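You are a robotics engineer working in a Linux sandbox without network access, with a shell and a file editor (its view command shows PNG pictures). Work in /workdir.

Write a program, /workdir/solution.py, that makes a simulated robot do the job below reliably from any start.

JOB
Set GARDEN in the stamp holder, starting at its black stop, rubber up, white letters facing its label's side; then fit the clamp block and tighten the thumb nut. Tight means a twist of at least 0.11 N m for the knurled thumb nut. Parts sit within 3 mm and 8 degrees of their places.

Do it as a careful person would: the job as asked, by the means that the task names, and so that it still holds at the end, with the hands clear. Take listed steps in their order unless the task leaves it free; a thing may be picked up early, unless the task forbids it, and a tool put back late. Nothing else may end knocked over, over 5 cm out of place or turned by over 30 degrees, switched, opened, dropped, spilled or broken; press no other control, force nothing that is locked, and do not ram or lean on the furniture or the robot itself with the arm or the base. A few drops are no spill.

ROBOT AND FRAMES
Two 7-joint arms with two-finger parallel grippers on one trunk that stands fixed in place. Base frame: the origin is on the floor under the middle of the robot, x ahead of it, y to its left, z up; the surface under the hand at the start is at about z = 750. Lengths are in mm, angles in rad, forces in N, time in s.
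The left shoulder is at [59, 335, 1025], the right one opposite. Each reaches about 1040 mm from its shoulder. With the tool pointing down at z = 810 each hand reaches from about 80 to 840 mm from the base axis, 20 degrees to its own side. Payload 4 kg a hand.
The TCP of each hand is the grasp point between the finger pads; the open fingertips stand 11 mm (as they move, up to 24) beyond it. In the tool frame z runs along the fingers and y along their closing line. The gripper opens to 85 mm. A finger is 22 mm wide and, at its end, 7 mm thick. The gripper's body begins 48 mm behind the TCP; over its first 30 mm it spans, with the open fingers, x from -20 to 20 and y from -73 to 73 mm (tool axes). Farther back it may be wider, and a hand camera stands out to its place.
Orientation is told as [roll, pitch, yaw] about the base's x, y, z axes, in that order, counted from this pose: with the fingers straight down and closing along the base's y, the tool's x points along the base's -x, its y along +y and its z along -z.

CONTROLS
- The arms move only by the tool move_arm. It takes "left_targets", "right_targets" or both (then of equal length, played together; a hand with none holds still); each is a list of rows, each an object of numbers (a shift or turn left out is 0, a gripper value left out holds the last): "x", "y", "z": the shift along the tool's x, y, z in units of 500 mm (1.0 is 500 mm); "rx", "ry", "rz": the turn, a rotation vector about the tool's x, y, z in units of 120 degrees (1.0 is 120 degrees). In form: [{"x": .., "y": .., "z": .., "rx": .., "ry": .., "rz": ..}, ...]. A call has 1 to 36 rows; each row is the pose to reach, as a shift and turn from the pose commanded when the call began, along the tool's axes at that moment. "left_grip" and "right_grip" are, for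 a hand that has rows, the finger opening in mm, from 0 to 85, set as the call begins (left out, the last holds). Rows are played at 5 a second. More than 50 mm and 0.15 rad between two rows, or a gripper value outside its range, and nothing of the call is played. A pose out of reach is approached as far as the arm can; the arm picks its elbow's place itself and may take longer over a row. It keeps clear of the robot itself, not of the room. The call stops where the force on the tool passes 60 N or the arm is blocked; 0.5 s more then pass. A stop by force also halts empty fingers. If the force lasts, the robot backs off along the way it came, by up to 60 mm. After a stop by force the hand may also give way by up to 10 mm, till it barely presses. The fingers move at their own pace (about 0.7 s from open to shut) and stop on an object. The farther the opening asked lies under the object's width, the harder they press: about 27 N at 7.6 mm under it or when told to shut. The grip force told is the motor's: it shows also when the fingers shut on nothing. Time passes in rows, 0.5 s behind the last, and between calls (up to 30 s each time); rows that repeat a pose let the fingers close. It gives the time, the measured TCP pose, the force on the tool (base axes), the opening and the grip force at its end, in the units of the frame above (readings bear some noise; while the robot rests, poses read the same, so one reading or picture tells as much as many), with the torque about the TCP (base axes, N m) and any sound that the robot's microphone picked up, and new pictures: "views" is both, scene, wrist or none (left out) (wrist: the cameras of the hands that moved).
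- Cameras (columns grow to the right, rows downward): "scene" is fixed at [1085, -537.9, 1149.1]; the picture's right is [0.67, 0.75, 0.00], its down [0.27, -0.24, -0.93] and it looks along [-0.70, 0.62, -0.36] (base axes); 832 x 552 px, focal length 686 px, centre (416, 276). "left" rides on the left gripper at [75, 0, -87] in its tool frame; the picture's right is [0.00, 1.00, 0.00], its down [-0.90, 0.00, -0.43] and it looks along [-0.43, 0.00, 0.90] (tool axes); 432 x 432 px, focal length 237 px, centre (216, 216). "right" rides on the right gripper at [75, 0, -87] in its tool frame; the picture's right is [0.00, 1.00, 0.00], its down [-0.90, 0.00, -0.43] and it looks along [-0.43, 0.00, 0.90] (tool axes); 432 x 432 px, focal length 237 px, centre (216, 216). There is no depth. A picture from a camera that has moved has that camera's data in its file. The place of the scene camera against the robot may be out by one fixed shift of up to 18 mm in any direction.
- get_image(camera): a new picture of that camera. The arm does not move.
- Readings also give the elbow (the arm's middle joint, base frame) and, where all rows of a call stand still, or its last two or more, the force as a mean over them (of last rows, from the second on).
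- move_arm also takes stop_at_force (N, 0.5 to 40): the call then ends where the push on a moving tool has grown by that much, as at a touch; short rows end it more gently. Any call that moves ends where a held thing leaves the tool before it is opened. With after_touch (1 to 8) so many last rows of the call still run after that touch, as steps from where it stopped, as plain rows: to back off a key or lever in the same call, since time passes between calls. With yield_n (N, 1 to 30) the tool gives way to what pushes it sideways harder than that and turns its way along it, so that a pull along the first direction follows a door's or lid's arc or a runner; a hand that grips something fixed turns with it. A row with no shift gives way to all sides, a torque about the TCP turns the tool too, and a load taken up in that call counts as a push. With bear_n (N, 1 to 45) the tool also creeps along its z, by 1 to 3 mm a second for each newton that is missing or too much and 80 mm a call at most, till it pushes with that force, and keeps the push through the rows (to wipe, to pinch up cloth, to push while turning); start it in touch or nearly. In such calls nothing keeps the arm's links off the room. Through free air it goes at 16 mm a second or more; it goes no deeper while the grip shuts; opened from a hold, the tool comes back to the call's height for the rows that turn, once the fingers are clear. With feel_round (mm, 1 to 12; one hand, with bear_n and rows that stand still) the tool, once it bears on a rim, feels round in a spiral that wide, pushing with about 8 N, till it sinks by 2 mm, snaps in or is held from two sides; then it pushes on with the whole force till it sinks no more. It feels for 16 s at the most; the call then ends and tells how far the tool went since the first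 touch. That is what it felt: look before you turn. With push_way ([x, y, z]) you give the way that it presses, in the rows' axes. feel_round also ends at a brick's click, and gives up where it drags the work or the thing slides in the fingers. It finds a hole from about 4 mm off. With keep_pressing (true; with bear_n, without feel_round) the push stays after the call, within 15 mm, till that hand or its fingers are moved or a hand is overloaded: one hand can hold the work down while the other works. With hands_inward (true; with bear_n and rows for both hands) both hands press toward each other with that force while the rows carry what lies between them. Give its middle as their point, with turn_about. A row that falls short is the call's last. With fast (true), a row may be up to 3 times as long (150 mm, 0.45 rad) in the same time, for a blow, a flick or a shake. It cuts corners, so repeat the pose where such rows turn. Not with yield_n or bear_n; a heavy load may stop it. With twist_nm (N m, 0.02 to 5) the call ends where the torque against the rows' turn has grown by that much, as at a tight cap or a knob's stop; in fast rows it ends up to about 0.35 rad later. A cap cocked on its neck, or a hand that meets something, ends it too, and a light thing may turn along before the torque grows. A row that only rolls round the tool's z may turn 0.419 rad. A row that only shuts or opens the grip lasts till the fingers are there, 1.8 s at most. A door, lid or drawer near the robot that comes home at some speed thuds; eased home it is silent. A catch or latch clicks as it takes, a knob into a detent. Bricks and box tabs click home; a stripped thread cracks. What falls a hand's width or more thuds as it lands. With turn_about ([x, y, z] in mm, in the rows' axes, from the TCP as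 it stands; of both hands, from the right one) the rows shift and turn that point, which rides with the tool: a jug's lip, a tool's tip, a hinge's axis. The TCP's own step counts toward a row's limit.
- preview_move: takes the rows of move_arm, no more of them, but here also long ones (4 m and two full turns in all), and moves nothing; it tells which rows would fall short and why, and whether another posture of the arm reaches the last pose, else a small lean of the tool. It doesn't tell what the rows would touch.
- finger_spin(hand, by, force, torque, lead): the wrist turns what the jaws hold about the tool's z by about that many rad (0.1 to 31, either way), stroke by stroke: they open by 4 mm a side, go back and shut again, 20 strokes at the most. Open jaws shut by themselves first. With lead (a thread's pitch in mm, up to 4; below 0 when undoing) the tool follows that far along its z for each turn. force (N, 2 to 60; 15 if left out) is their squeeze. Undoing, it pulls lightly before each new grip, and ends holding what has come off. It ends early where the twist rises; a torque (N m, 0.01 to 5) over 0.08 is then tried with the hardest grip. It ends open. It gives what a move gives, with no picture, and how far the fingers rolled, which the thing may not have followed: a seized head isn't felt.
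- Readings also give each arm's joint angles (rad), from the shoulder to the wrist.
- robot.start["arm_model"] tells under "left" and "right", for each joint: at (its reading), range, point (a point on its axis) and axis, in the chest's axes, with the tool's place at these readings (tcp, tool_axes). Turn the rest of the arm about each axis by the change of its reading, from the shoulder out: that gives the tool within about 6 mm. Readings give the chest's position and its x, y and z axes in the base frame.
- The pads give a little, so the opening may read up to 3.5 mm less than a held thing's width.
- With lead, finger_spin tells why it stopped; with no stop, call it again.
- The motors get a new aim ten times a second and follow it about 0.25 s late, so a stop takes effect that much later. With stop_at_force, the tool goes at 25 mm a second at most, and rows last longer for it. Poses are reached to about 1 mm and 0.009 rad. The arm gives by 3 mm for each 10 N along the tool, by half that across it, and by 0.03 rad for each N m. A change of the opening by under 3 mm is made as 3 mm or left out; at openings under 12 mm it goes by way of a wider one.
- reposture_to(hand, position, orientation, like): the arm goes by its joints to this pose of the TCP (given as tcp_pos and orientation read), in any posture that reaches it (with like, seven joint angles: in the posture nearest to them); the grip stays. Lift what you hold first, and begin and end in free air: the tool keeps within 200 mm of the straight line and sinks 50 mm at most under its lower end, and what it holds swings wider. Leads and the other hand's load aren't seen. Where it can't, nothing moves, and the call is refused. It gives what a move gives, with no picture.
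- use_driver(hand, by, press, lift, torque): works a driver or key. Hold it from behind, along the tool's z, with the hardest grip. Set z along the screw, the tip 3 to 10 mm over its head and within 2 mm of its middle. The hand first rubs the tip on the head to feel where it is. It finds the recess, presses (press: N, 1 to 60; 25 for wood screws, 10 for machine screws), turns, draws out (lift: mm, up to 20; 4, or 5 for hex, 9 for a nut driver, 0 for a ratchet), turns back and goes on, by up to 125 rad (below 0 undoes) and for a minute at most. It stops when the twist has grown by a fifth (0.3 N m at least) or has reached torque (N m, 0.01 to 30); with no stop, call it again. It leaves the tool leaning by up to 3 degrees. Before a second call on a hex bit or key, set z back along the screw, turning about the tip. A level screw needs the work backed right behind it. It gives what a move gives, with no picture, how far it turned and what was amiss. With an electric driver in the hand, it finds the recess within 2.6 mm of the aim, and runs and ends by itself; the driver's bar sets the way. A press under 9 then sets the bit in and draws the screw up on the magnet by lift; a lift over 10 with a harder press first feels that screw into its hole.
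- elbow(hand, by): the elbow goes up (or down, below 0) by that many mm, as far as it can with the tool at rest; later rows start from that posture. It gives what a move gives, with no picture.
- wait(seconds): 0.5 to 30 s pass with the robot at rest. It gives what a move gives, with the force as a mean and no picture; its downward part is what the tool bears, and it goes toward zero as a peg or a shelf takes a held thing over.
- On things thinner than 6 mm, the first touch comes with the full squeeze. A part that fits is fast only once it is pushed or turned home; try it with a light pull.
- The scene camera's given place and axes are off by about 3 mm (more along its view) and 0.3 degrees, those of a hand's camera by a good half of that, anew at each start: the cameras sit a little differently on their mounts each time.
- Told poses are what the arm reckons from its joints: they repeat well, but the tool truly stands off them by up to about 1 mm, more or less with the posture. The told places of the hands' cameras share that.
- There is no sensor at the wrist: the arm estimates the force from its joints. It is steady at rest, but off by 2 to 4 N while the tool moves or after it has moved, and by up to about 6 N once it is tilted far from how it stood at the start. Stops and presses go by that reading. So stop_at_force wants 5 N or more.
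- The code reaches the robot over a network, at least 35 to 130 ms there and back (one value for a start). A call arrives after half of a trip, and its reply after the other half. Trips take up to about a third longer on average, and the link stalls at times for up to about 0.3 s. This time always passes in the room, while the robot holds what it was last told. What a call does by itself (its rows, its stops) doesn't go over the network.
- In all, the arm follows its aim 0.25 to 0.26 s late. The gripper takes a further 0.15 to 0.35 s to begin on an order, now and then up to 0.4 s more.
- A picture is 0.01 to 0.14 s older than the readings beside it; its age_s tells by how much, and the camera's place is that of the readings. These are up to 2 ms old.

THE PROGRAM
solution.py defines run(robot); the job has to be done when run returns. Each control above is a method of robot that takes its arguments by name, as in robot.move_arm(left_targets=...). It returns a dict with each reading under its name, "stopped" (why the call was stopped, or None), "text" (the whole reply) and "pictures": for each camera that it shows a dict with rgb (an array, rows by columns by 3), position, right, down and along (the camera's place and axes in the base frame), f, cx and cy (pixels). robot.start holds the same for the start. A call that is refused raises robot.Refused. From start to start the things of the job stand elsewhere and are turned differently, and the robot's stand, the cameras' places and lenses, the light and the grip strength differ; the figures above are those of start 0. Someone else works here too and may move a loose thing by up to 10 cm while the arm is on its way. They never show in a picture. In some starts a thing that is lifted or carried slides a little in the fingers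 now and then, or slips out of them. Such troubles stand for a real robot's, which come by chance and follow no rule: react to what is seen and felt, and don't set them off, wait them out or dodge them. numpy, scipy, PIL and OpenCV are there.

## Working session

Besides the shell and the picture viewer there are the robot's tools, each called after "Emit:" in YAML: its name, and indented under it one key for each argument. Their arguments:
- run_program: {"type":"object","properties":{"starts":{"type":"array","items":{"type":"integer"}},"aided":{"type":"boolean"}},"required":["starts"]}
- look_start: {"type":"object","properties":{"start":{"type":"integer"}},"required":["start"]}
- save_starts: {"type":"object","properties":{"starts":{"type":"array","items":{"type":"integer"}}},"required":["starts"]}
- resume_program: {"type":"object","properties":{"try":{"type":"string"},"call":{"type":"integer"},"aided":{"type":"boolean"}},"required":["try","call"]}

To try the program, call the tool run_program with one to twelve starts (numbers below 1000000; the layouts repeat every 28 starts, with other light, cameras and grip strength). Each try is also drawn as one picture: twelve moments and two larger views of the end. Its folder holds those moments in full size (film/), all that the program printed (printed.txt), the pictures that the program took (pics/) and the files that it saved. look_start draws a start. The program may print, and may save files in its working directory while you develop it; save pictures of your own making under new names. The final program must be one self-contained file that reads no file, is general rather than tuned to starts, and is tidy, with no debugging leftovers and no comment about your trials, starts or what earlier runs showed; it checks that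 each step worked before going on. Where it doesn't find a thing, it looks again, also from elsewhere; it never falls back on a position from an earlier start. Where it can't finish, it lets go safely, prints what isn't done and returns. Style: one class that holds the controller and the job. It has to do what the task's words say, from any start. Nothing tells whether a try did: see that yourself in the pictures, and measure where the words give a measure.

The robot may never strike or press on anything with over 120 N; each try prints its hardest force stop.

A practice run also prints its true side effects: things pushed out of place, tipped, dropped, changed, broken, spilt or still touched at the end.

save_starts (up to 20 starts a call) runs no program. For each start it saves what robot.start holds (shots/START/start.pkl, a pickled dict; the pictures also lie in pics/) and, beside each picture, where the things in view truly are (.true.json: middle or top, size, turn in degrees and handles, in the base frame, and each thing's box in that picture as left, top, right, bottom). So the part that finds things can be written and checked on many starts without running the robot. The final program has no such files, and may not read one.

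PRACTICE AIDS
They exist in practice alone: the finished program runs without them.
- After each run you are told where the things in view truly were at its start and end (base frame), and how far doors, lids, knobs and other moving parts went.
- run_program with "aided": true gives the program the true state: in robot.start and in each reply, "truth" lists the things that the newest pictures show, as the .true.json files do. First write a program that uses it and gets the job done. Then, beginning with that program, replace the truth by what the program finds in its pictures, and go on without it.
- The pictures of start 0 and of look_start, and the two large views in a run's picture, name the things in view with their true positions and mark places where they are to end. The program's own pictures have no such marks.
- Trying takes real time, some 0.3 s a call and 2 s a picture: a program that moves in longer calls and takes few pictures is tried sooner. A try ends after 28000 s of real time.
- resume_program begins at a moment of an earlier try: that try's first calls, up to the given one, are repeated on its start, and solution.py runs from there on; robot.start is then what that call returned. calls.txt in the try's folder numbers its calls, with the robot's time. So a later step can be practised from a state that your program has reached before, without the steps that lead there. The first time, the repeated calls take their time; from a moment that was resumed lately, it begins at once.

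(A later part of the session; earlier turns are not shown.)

View /workdir/v/a.png

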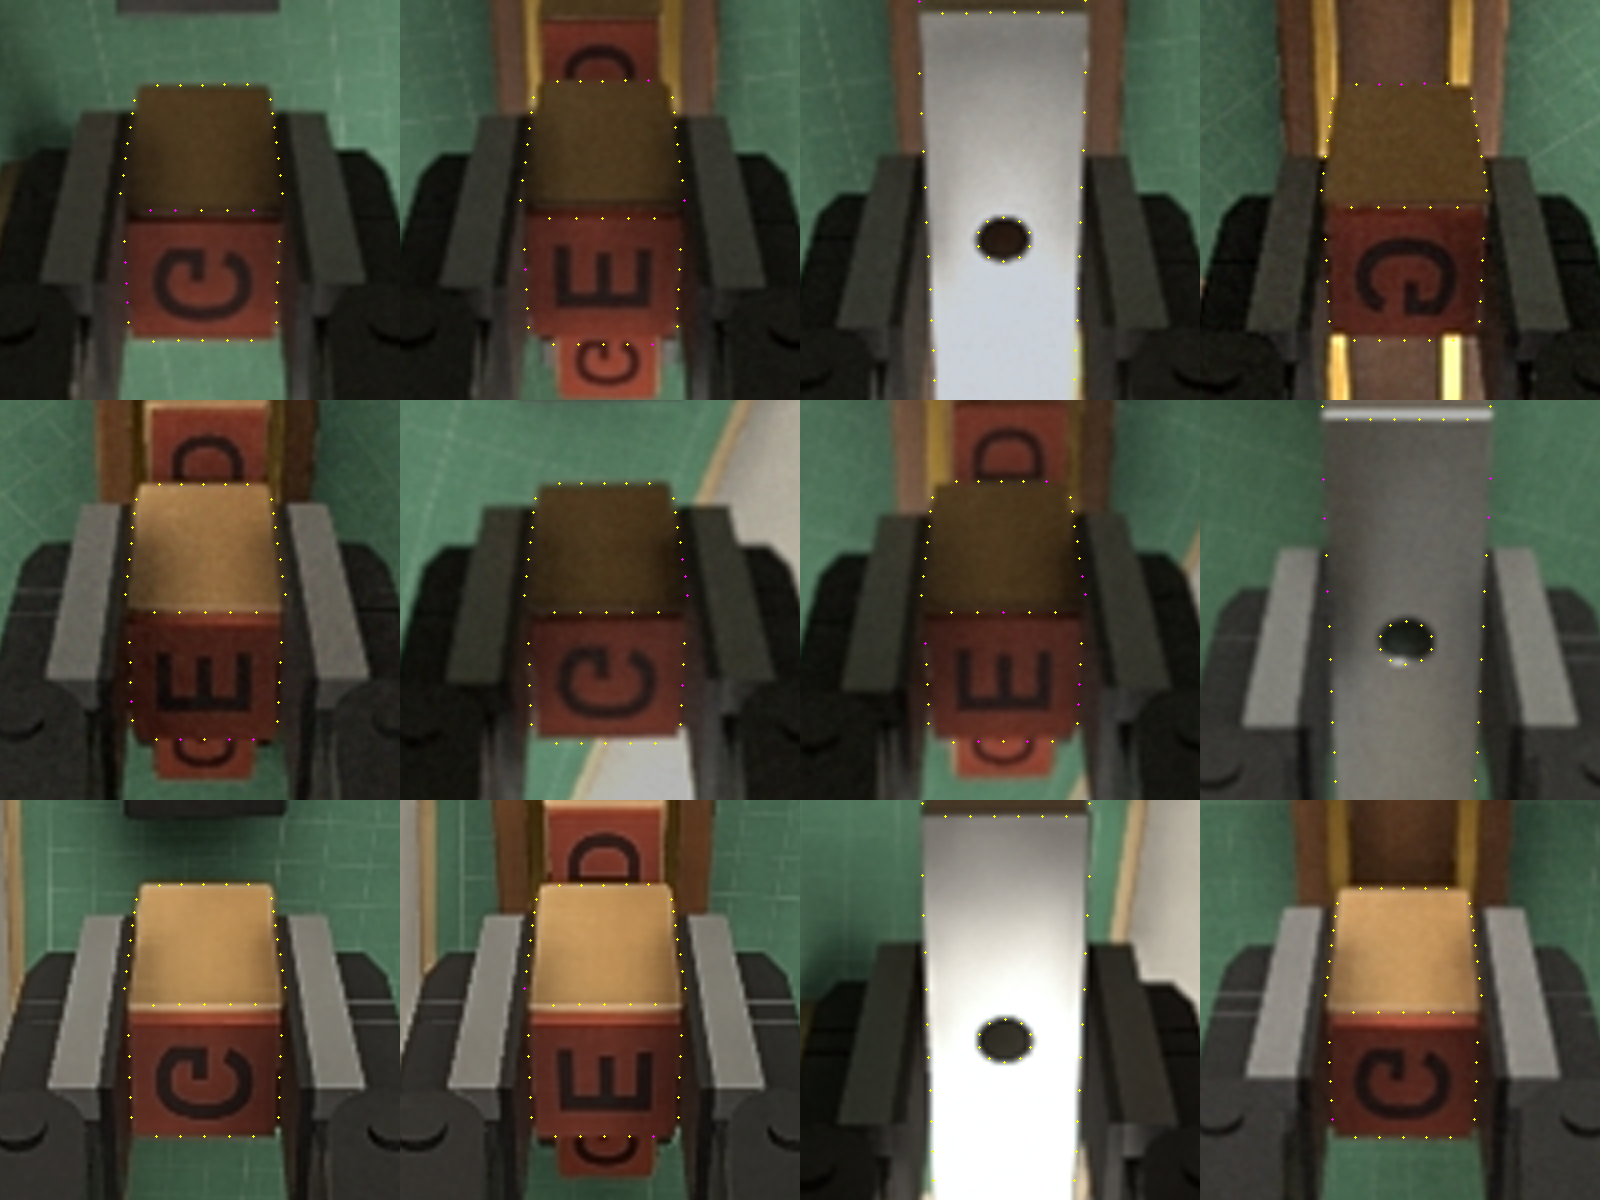

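```bash
cd /workdir && wc -l src/*.py && cat src/f_job.py
```

```text
  201 src/a_geom.py
  207 src/b_models.py
  232 src/c_vision.py
  195 src/d_find.py
  242 src/e_plan.py
  528 src/f_job.py
 1605 total


# ---------------------------------------------------------------------------------------- the job

COUNTS = {"holder": 1, "block": len(LETTERS), "clamp": 1, "nut": 1}
# The least presence by which a part counts as being where it should be.
PRESENT = 0.34
# Over its place, the height at which a part meets the holder and the one that it is let go at.
ENTRY = {"block": (RAIL_Z - FLOOR_Z, 0.3), "clamp": (STUD_Z - FLOOR_Z, 0.0), "nut": (9.0, 5.5)}
# A block goes in this far from its place, and is then slid a little farther than that.
SLIDE, OVERRUN = 6.0, 0.9
# The shifts along and across the holder, and the turns, that are tried till a part goes in.
TRIALS = {"block": ((0, 0, 0), (0, 0.6, 0), (0, -0.6, 0), (3, 1.2, 0), (3, -1.2, 0)),
          "clamp": ((0, 0, 0), (0.8, 0, 0), (-0.8, 0, 0), (0, 0.6, 0.012), (0, -0.6, -0.012), (1.6, 0, 0),
                    (-1.6, 0, 0)),
          "nut": ((0, 0, 0),)}
# The thread's pitch, the twist that the nut has to withstand and that of the last pull, in N m.
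PITCH, TIGHT, LAST_PULL = 1.0, 0.15, 0.25
MOST_STEPS, MOST_TROUBLES = 90, 4


class Trouble(Exception):
    """A step did not go as planned."""


class StampSetter:
    """Drives the robot, keeps track of the parts and does the job."""

    def __init__(self, robot):
        self.robot, self.reading = robot, robot.start
        chest = pose_of(robot.start["chest position"], np.transpose(robot.start["chest axes"]))
        self.arms = {hand: arm_geometry(robot.start["arm_model"][hand], chest) for hand in HANDS}
        self.mounts = {hand: np.eye(4) for hand in HANDS}
        self.board, self.held = find_board([self.view(camera) for camera in robot.start["pictures"]]), None
        self.parts, self.doubted, self.parked = [], [], set()
        self.surveys, self.checked, self.tight = 0, False, False

    # The arms.

    def tool(self, hand):
        axes = Rotation.from_euler("xyz", self.reading[hand + "_orientation"]).as_matrix()
        return pose_of(self.reading[hand + "_tcp_pos"], axes @ DOWN)

    def width(self, hand):
        return self.reading[hand + "_width"]

    def outline(self, hand):
        """The corners of a gripper and of what it holds, in the tool frame."""
        if not self.held or self.held.hand != hand:
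            return OUTLINE
        return np.r_[OUTLINE, apply(self.held.pose, corners([solid(self.held.part.kind)])[0])]

    def play(self, hand, poses, grip=None, **options):
        """Moves a tool through poses; returns whether it got to the last one without a stop."""
        if grip is not None:
            options[hand + "_grip"] = float(grip)
        for some in np.array_split(poses, len(poses) // 21 + 1):
            back = inverse(self.tool(hand))
            rows = [untwist(back @ pose) / np.repeat([500, np.radians(120)], 3) for pose in some]
            options[hand + "_targets"] = [dict(zip(("x", "y", "z", "rx", "ry", "rz"), row.tolist())) for row in rows]
            self.reading = self.robot.move_arm(**options)
            error = untwist(inverse(some[-1]) @ self.tool(hand))
            if self.reading["stopped"] or np.linalg.norm(error[:3]) > 5 or np.linalg.norm(error[3:]) > 0.04:
                return False
        return True

    def grip(self, hand, opening):
        self.play(hand, self.tool(hand)[None], opening)

    def feel(self, hand, *goals, force=7):
        """Moves slowly through the goals till something is touched; returns how far the last is off."""
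        starts = (self.tool(hand), *goals)
        self.play(hand, np.concatenate([between(a, b, step=5) for a, b in zip(starts, goals)]), stop_at_force=force)
        self.check_hold()
        return np.linalg.norm(self.tool(hand)[:3, 3] - goals[-1][:3, 3])

    def rise(self, hand, way=Z, height=SAFE_Z):
        tool = self.tool(hand)
        goal = raised(tool, self.outline(hand), way, height)
        if goal[2, 3] > tool[2, 3] + 2:
            self.play(hand, between(tool, goal, step=14))
            self.check_hold()

    def travel(self, hand, goal, grip=None, height=SAFE_Z):
        """Brings a tool over a pose, or to it if that is high enough, by a way above all parts."""
        arm, outline = self.arms[hand], self.outline(hand)
        self.parked.discard(hand)
        self.rise(hand, Z, height)
        for _ in range(3):
            roll = posture(arm, goal).roll - arm.roll_sign * self.reading[hand + "_joint angles"][6]
            there = self.play(hand, raised(between(self.tool(hand), goal, roll), outline, Z, height), grip)
            self.check_hold()
            if there:
                return
        arm.shunned.append(goal)
        raise Trouble(f"the {hand} hand does not get where it should")

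    def park(self, hand):
        if hand not in self.parked:
            side = 1 if hand == "left" else -1
            self.travel(hand, pose_of((360, side * 540, 1000), turn(Z, side * 2.4) @ DOWN))
            self.parked.add(hand)

    def make_way(self, hand):
        self.park(HANDS[hand == "left"])

    def let_go(self, hand):
        """Opens the fingers if they grip, and draws them back along their own line."""
        if self.reading[hand + "_grip_force"] > 3:
            self.grip(hand, min(self.width(hand) + GAP, OPEN))
        self.rise(hand, -self.tool(hand)[:3, 2])

    # Looking.

    def view(self, camera):
        """The view that a camera gave with the last reading."""
        grippers = [(self.tool(hand), gripper_boxes(self.width(hand))[:9 if hand == camera else None])
                    for hand in HANDS]
        return view_of(self.reading["pictures"][camera], camera, self.mounts.get(camera, np.eye(4)), grippers)

    def picture(self, hand):
        self.play(hand, self.tool(hand)[None], views="wrist")
        return self.view(hand)

    def look(self, point, towards, distance=200):
        """A view of a point from above, with the camera facing a given way as nearly as it can."""
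        choices = [(cost + 0.4 * (hand in self.parked), hand, tool)
                   for hand, tools, costs in viewpoints(point, np.arctan2(towards[1], towards[0]), distance)
                   for tool, cost in zip(tools, costs + reach_costs(self.arms[hand], tools))]
        _, hand, tool = min(choices, key=lambda choice: choice[0])
        self.make_way(hand)
        self.travel(hand, tool, OPEN)
        return self.picture(hand)

    def survey(self):
        """Finds all parts; each further round of pictures is taken from other places."""
        views = []
        for _ in range(3):
            board, across = self.board.pose, (80, 130, 40)[self.surveys % 3]
            places = grid(np.linspace(-290, 290, 5) if across == 80 else np.linspace(-350, 350, 6), (-across, across))
            points = apply(board, np.insert(places, 2, 16, 1))
            for k in np.argsort(-points[:, 1]):
                inward = -np.sign(places[k, 1]) * board[:3, 1]
                views.append(self.look(points[k], turn(Z, 0.7 * (self.surveys % 3) * (-1) ** k) @ inward))
            self.surveys += 1
            self.locate(views)
            if len(self.parts) == sum(COUNTS.values()):
                return
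        if any(self.named(name) is None for name in ["holder", *ORDER]):
            raise Trouble("not all parts are to be seen")

    def locate(self, views):
        """Brings the list of parts up to date: those known compete with what a search turns up."""
        if not self.parts:
            self.board = find_board(views, self.board.pose)
            adjust([self.board], [prior_of(self.board, RESTING)], views, (), (8, 6, 4, 3, 2, 1.5), self.mounts)
        board, known, holder = self.board.pose, self.parts, self.named("holder")
        places = apply(board, np.insert(grid(np.arange(-420, 420, 3.5), np.arange(-240, 240, 3.5)), 2, 0, 1))[:, :2]
        found = []
        for kind, count in COUNTS.items():
            former = [part for part in known if part.kind == kind]
            for part in former:
                self.refit(part, *views)
            model = self.assembly()[0] if kind == "holder" else MODELS[kind]
            for part in sorted(search(kind, model, board, views, places, found, count + 4) + former,
                               key=lambda part: -self.belief(part, former)):
                full = sum(other.kind == kind for other in found) == count
                if not full and self.belief(part, former) > 0.2 and not any(overlap(part, other) for other in found):
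                    found.append(part)
            if kind == "holder" and holder:
                self.shift(holder, (found or former)[0].pose)
                found = [holder]
            if kind == "block" and not known:
                things = [self.board, *found]
                adjust(things, [prior_of(thing, RESTING) for thing in things], views, (), (4, 3, 2, 1.5), self.mounts)
        self.parts = found
        self.read(found, views)

    def belief(self, part, former):
        """How far to believe in a part, given where parts have been seen or missed before."""
        doubts = sum(kind == part.kind and np.linalg.norm(place - part.pose[:3, 3]) < 10
                     for kind, place in self.doubted)
        return credit(part, self.board.pose) + 0.05 * among(part, former) + 0.12 * part.trusted - 0.08 * doubts

    def read(self, parts, views):
        """Reads the letters on those of the parts that are blocks, and names all blocks anew."""
        for part in parts:
            if part.kind == "block":
                part.votes = 0.6 * part.votes + sum(read_block(part, view, self.parts) for view in views)
        blocks = [part for part in self.parts if part.kind == "block"]
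        if blocks:
            name_blocks(blocks)

    def refit(self, part, *views):
        """Fits a part anew near where it should be; returns whether it is there."""
        model, members = self.assembly() if part.kind == "holder" else (part.model, [])
        trial, play, axes = part_of(part.kind, part.pose, model), RESTING, np.eye(3)
        if self.is_placed(part):
            play, axes = ON_STUD if part.kind == "nut" else IN_CHANNEL, self.named("holder").pose[:3, :3]
        fit(trial, views, [other for other in self.parts if not among(other, [part, *members])], play, axes)
        if part.kind == "nut":
            trial.pose[:3, :3] = turn(swing(part.pose[:3, 2], trial.pose[:3, 2]), 1) @ part.pose[:3, :3]
        part.match, part.presence, part.shown = trial.match, trial.presence, trial.shown
        if part.presence >= PRESENT:
            self.shift(part, trial.pose)
        return part.presence >= PRESENT

    def confirm(self, part, *views):
        if not self.refit(part, *views):
            self.doubted.append((part.kind, part.pose[:3, 3]))
            raise Trouble(f"the {part.name} is not where it was")

    def inspect(self, block):
        """Takes a closer look at a block from two opposite sides."""
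        heading = turn(Z, 0.8 * block.looks) @ block.pose[:3, 1 if block.pose[2, 2] ** 2 > 0.5 else 2]
        block.looks += 1
        views = [self.look(block.pose[:3, 3] - 45 * unit(way), way, 160) for way in (heading, -heading)]
        self.confirm(block, *views)
        self.read([block], views)

    def proofread(self):
        """Looks at the holder from its label's side, to check each part in it and each letter."""
        holder, parts = self.named("holder"), self.seated()
        views = [self.look(apply(holder.pose, np.array([x, -50, STUD_Z])), holder.pose[:3, 1], 160) for x in (-50, 30)]
        for part in (holder, *parts):
            self.confirm(part, *views)
        self.read(parts, views)
        self.checked = True

    # What is where.

    def named(self, name):
        return next((part for part in self.parts if part.name == name), None)

    def contents(self):
        """The parts that lie in or on the holder."""
        holder = self.named("holder")
        return [part for part in self.parts if holder and part is not holder
                and not (self.held and part is self.held.part) and within(holder, part.pose[:3, 3], 0)]

    def is_placed(self, part):
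        """Whether a part is at its place in the holder; the nut may be anywhere along the stud."""
        if not among(part, self.contents()) or part.name not in ORDER:
            return False
        error = inverse(self.named("holder").pose @ place_of(part.name)) @ part.pose
        if part.kind == "nut":
            return np.hypot(*error[:2, 3]) < 5 and -4 < error[2, 3] < 11
        square = np.abs(error[:3, :3] - SYMMETRIES[part.kind][:, :3, :3]).max((1, 2)).min() < 0.14
        return square and (np.abs(error[:3, 3]) < (3, 2.2, 2.5)).all()

    def seated(self):
        """The parts that are at their places, from the stop up to the first that is not."""
        return list(itertools.takewhile(self.is_placed, map(self.named, ORDER)))

    def assembly(self):
        """The model of the holder with the blocks and the clamp that are set, and those parts."""
        members = [part for part in self.seated() if part.kind != "nut"]
        return joined([MODELS["holder"], *(part.model for part in members)],
                      [0 * Z, *(place_of(part.name)[:3, 3] for part in members)]), members

    def shift(self, part, pose):
        """Notes a part's new pose; what lies in the holder goes with it."""
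        motion = pose @ inverse(part.pose)
        for moved in (part, *(self.contents() if part.kind == "holder" else ())):
            moved.pose = motion @ moved.pose

    def relief(self, *left_out):
        return relief_of(self.board.pose, [part for part in self.parts if not among(part, left_out)])

    # Handling the parts.

    def check_hold(self):
        """Makes sure that the fingers still have what they took."""
        if self.held and not -4 < self.width(self.held.hand) - self.held.width < 2.5:
            raise Trouble(f"the {self.held.part.name} is not in the fingers")

    def carry_along(self):
        self.shift(self.held.part, self.tool(self.held.hand) @ self.held.pose)

    def take(self, part, move):
        """Looks at a part from just above, then closes the fingers on it."""
        hand, grasp = move.hand, inverse(part.pose) @ move.start @ move.grasp
        back = -(part.pose @ grasp)[:3, 2]
        self.make_way(hand)
        self.travel(hand, raised(part.pose @ grasp, OUTLINE, back), move.width + GAP)
        view = self.picture(hand)
        if among(part, self.contents()):
            self.confirm(self.named("holder"), view)
        self.confirm(part, view)
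        tool = part.pose @ grasp
        if self.feel(hand, raised(tool, OUTLINE, back), tool, force=8) > 2.5:
            self.arms[hand].shunned.append(tool)
            raise Trouble(f"the fingers met something on the way to the {part.name}")
        slack = (inverse(self.tool(hand)) @ tool)[:3, 3] * (1, 0, 1)
        self.grip(hand, 0)
        if not -4 < self.width(hand) - move.width < 2.5:
            raise Trouble(f"the fingers did not get the {part.name}")
        self.held = SimpleNamespace(hand=hand, part=part, width=move.width, origin=move.start,
                                    pose=shifted(inverse(move.grasp), slack))
        part.pose, part.trusted = part.pose @ grasp @ inverse(move.grasp), False

    def release(self):
        self.carry_along()
        hand, self.held = self.held.hand, None
        self.let_go(hand)

    def set_down(self, goal, height=SAFE_Z):
        """Carries the held part to a pose on the board and lets it go there."""
        held, part = self.held, self.held.part
        tool = goal @ inverse(held.pose)
        self.travel(held.hand, tool, height=height)
        if self.feel(held.hand, raised(tool, self.outline(held.hand), Z, height), shifted(tool, 0.2 * Z)) > 7:
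            self.arms[held.hand].shunned.append(tool)
            raise Trouble(f"something is in the way of the {part.name}")
        self.release()
        self.shift(part, pose_of((*part.pose[:2, 3], goal[2, 3]), level(part.kind, part.pose)))

    def set_aside(self):
        """Sets the held part down on the nearest free spot."""
        held = self.held
        if held.part.kind == "holder":
            return self.set_down(held.origin)
        relief, grasp = self.relief(held.part), inverse(held.pose)
        rests = resting_poses(held.part.kind, relief)
        only = SimpleNamespace(poses=grasp[None], widths=np.array([held.width]))
        costs = grasp_costs(self.arms, relief, only, rests)[:, HANDS.index(held.hand), 0]
        way = inverse(self.tool(held.hand)) @ rests @ grasp
        costs += np.linalg.norm(way[:, :3, 3], axis=1) / 150 + (3 - np.trace(way[:, :3, :3], axis1=1, axis2=2)) / 8
        self.set_down(rests[costs.argmin()] if np.isfinite(costs).any() else held.origin)

    def sight_in(self):
        """Measures the holder and the held part in one picture."""
        held, view = self.held, self.picture(self.held.hand)
        tool, part = self.tool(held.hand), held.part
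        self.check_hold()
        self.carry_along()
        self.confirm(self.named("holder"), view)
        view.free[:] = 1
        fit(part, [view], (), IN_FINGERS, tool[:3, :3])
        seen = inverse(tool) @ part.pose
        slip = np.linalg.norm((seen - held.pose)[:3, 3]), angle_between(seen[:3, 2], held.pose[:3, 2])
        held.pose = pose_of(seen[:3, 3], held.pose[:3, :3])
        if part.presence < PRESENT or slip[0] > 2.5 or slip[1] > 0.1:
            raise Trouble(f"the {part.name} has shifted in the fingers")

    def insert(self, spin):
        """Lowers the held part into its place in the holder; a block is then slid towards the stop."""
        held, holder = self.held, self.named("holder")
        hand, part = held.hand, held.part
        meeting, rest = ENTRY[part.kind]

        def tool_at(x, y, angle, z):
            shift = pose_of((x + SLIDE * (part.kind == "block"), y, z), turn(Z, angle))
            return holder.pose @ place_of(part.name) @ shift @ spin @ inverse(held.pose)

        over = raised(tool_at(0, 0, 0, rest), self.outline(hand))
        aside = over @ pose_of(-(solid(part.kind)[1, 0] + 22) * X)
        self.travel(hand, aside if np.isfinite(strain(self.arms[hand], aside)) else over)
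        self.sight_in()
        self.travel(hand, tool_at(0, 0, 0, rest))
        if self.feel(hand, tool_at(0, 0, 0, meeting + 2.5)) > 2.5:
            raise Trouble("something lies on the holder")
        for trial in TRIALS[part.kind]:
            self.sight_in()
            before, gap = meeting - rest, self.feel(hand, tool_at(*trial, meeting + 2.5), tool_at(*trial, rest))
            # A mere bump at the entry also stops the arm, but only after it has gone on a good way.
            while 1.5 < gap < before - 3:
                before, gap = gap, self.feel(hand, tool_at(*trial, rest))
            if gap < 4:
                break
            self.play(hand, between(self.tool(hand), tool_at(*trial, meeting + 5), step=14))
            self.feel(hand, tool_at(*trial, meeting + 2.5))
        else:
            raise Trouble(f"the {part.name} does not go in")
        if part.kind == "block":
            self.feel(hand, shifted(self.tool(hand), -(SLIDE + trial[0] + OVERRUN) * holder.pose[:3, 0]))
        if part.kind == "nut":
            self.spin(hand, 7, 0.05)
        self.release()
        part.pose, self.checked = holder.pose @ place_of(part.name) @ pose_of(rest * Z) @ spin, False
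        view = self.picture(hand)
        self.confirm(holder, view)
        self.confirm(part, view)
        part.trusted = self.is_placed(part)

    def spin(self, hand, angle, torque):
        """Turns the nut on; returns whether it withstood the torque."""
        self.reading = self.robot.finger_spin(hand=hand, by=angle, force=15, torque=torque, lead=PITCH)
        return "rose to the torque" in (self.reading["stopped"] or "")

    # The steps of the job.

    def fetch(self, part):
        """Makes the next move that brings a part towards its place."""
        spins = SYMMETRIES[part.kind][SYMMETRIES[part.kind][:, 2, 2] > 0]
        place = self.named("holder").pose @ place_of(part.name)
        move = plan_move(self.arms, self.relief(part), part, place @ spins,
                         seating_costs(self.arms, part.kind, place @ spins))
        if move is None:
            raise Trouble(f"there is no way to take hold of the {part.name}")
        self.take(part, move)
        if move.last:
            self.insert(inverse(place) @ move.end)
        else:
            self.set_down(move.end)

    def clear_away(self, part):
        """Moves a part from where it is in the way to a free spot on the board."""
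        relief = self.relief(part)
        rests = resting_poses(part.kind, self.relief())
        costs = np.linalg.norm(rests[:, :3, 3] - part.pose[:3, 3], axis=1) / 300 + 1 - rests[:, 2, 2]
        move = plan_move(self.arms, relief, part, rests,
                         grasp_costs(self.arms, relief, GRASPS[part.kind], rests) + costs[:, None, None])
        if move is None:
            raise Trouble(f"there is no way to move the {part.name} aside")
        self.take(part, move)
        self.set_down(move.end)

    def bring_holder(self):
        """Moves the holder to where both hands can work on it, if it is not there; returns whether it did."""
        holder = self.named("holder")
        relief = self.relief(holder, *self.contents())
        lasting = self.relief(holder, *map(self.named, ORDER))
        here = holder.pose[None]
        if np.isfinite(work_costs(self.arms, relief, here, 22) + tightening_costs(self.arms, lasting, here, 22).min()):
            return False
        goals, costs = work_poses(self.arms, relief, lasting, holder)
        move = plan_move(self.arms, relief, holder, goals,
                         grasp_costs(self.arms, relief, GRASPS["holder"], goals) + costs[:, None, None])
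        if move is None:
            return False
        self.take(holder, move)
        low = max(BOARD_Z, holder.pose[2, 3] - STUD_Z) + 9
        way = raised(between(self.tool(move.hand), move.end @ move.grasp, step=8), self.outline(move.hand), Z, low)
        points = np.r_[(*gripper_skin(move.width), apply(self.held.pose, skin([solid("holder")], 12)))]
        self.set_down(move.end, low if headroom(relief.wide, way, points).min() > 2 else SAFE_Z)
        self.confirm(holder, self.picture(move.hand))
        return True

    def tighten(self):
        """One hand keeps the holder still while the other runs the nut down and tightens it."""
        holder, nut = self.named("holder"), self.named("nut")
        costs = tightening_costs(self.arms, self.relief(holder, *self.contents()), holder.pose[None], 16)[0]
        k, grasp = np.unravel_index(costs.argmin(), costs.shape)
        helper, turner = HANDS[k], HANDS[1 - k]
        self.take(holder, SimpleNamespace(hand=helper, start=holder.pose, grasp=STEADYING.poses[grasp],
                                          width=STEADYING.widths[grasp]))
        self.held = None
        tools = holder.pose @ TURNING @ SYMMETRIES["nut"][:24]
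        seat = inverse(holder.pose) @ tools[np.abs(posture(self.arms[turner], tools).roll).argmin()]
        self.travel(turner, holder.pose @ seat, SIZES["nut"][0] + GAP)
        view = self.picture(turner)
        self.confirm(holder, view)
        self.confirm(nut, view)
        tool = shifted(holder.pose @ seat, 1.5 * Z)
        if self.feel(turner, raised(tool, OUTLINE), tool) > 2.5:
            raise Trouble("the fingers do not get round the nut")
        stops = 0
        for _ in range(10):
            stops = stops + 1 if self.spin(turner, 1 if stops else 10, TIGHT) else 0
            if stops == 2:
                self.spin(turner, 0.8, LAST_PULL)
                break
            now = self.tool(turner)
            self.feel(turner, pose_of(tool[:3, 3], turn(swing(now[:3, 2], -Z), 1) @ now[:3, :3]))
        else:
            raise Trouble("the nut does not get tight")
        nut.pose, self.tight, self.checked = holder.pose @ place_of("nut"), True, False
        self.let_go(turner)
        self.park(turner)
        self.let_go(helper)

    def step(self):
        """Does the next thing that the job needs."""
        seated = self.seated()
        if self.tight or (len(seated) == len(WORD) and not self.checked):
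            return self.proofread()
        if self.bring_holder():
            return
        if self.is_placed(self.named("nut")):
            return self.tighten()
        part = self.named(ORDER[len(seated)])
        strays = [other for other in self.contents() if not among(other, [*seated, part])]
        if strays:
            back = inverse(self.named("holder").pose)
            return self.clear_away(max(strays, key=lambda stray: (back @ stray.pose)[[0, 2], 3] @ (1, 4)))
        if part.kind == "block" and part.looks < 2 and min(part.sure_letter, part.sure_turn) < 1:
            return self.inspect(part)
        self.fetch(part)

    def free_hands(self):
        """Sets down what is held and lifts both hands clear of the work."""
        for _ in range(3):
            if self.held and self.width(self.held.hand) > 5:
                self.held.width = self.width(self.held.hand)
                with contextlib.suppress(Trouble, self.robot.Refused):
                    self.set_aside()
        self.held = None
        for hand in HANDS:
            self.let_go(hand)

    def report(self):
        left = [f"the {name} is not in its place" for name in ORDER if not self.is_placed(self.named(name))]
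        left += ["the nut is not tight"] * (not self.tight) + ["the work is not checked"] * (not self.checked)
        print("Not done: " + "; ".join(left) + "." if left else f"{WORD} is set and clamped, and the nut is tight.")

    def work(self):
        lost, troubles = True, 0
        for _ in range(MOST_STEPS):
            try:
                if lost:
                    self.survey()
                    lost = False
                self.step()
            except Exception as trouble:
                print(f"Looking again: {trouble}.")
                self.free_hands()
                lost, troubles = True, troubles + 1
            if (self.tight and self.checked) or troubles >= MOST_TROUBLES:
                break
        for hand in HANDS:
            with contextlib.suppress(Trouble):
                self.park(hand)
        self.report()


def run(robot):
    StampSetter(robot).work()
```

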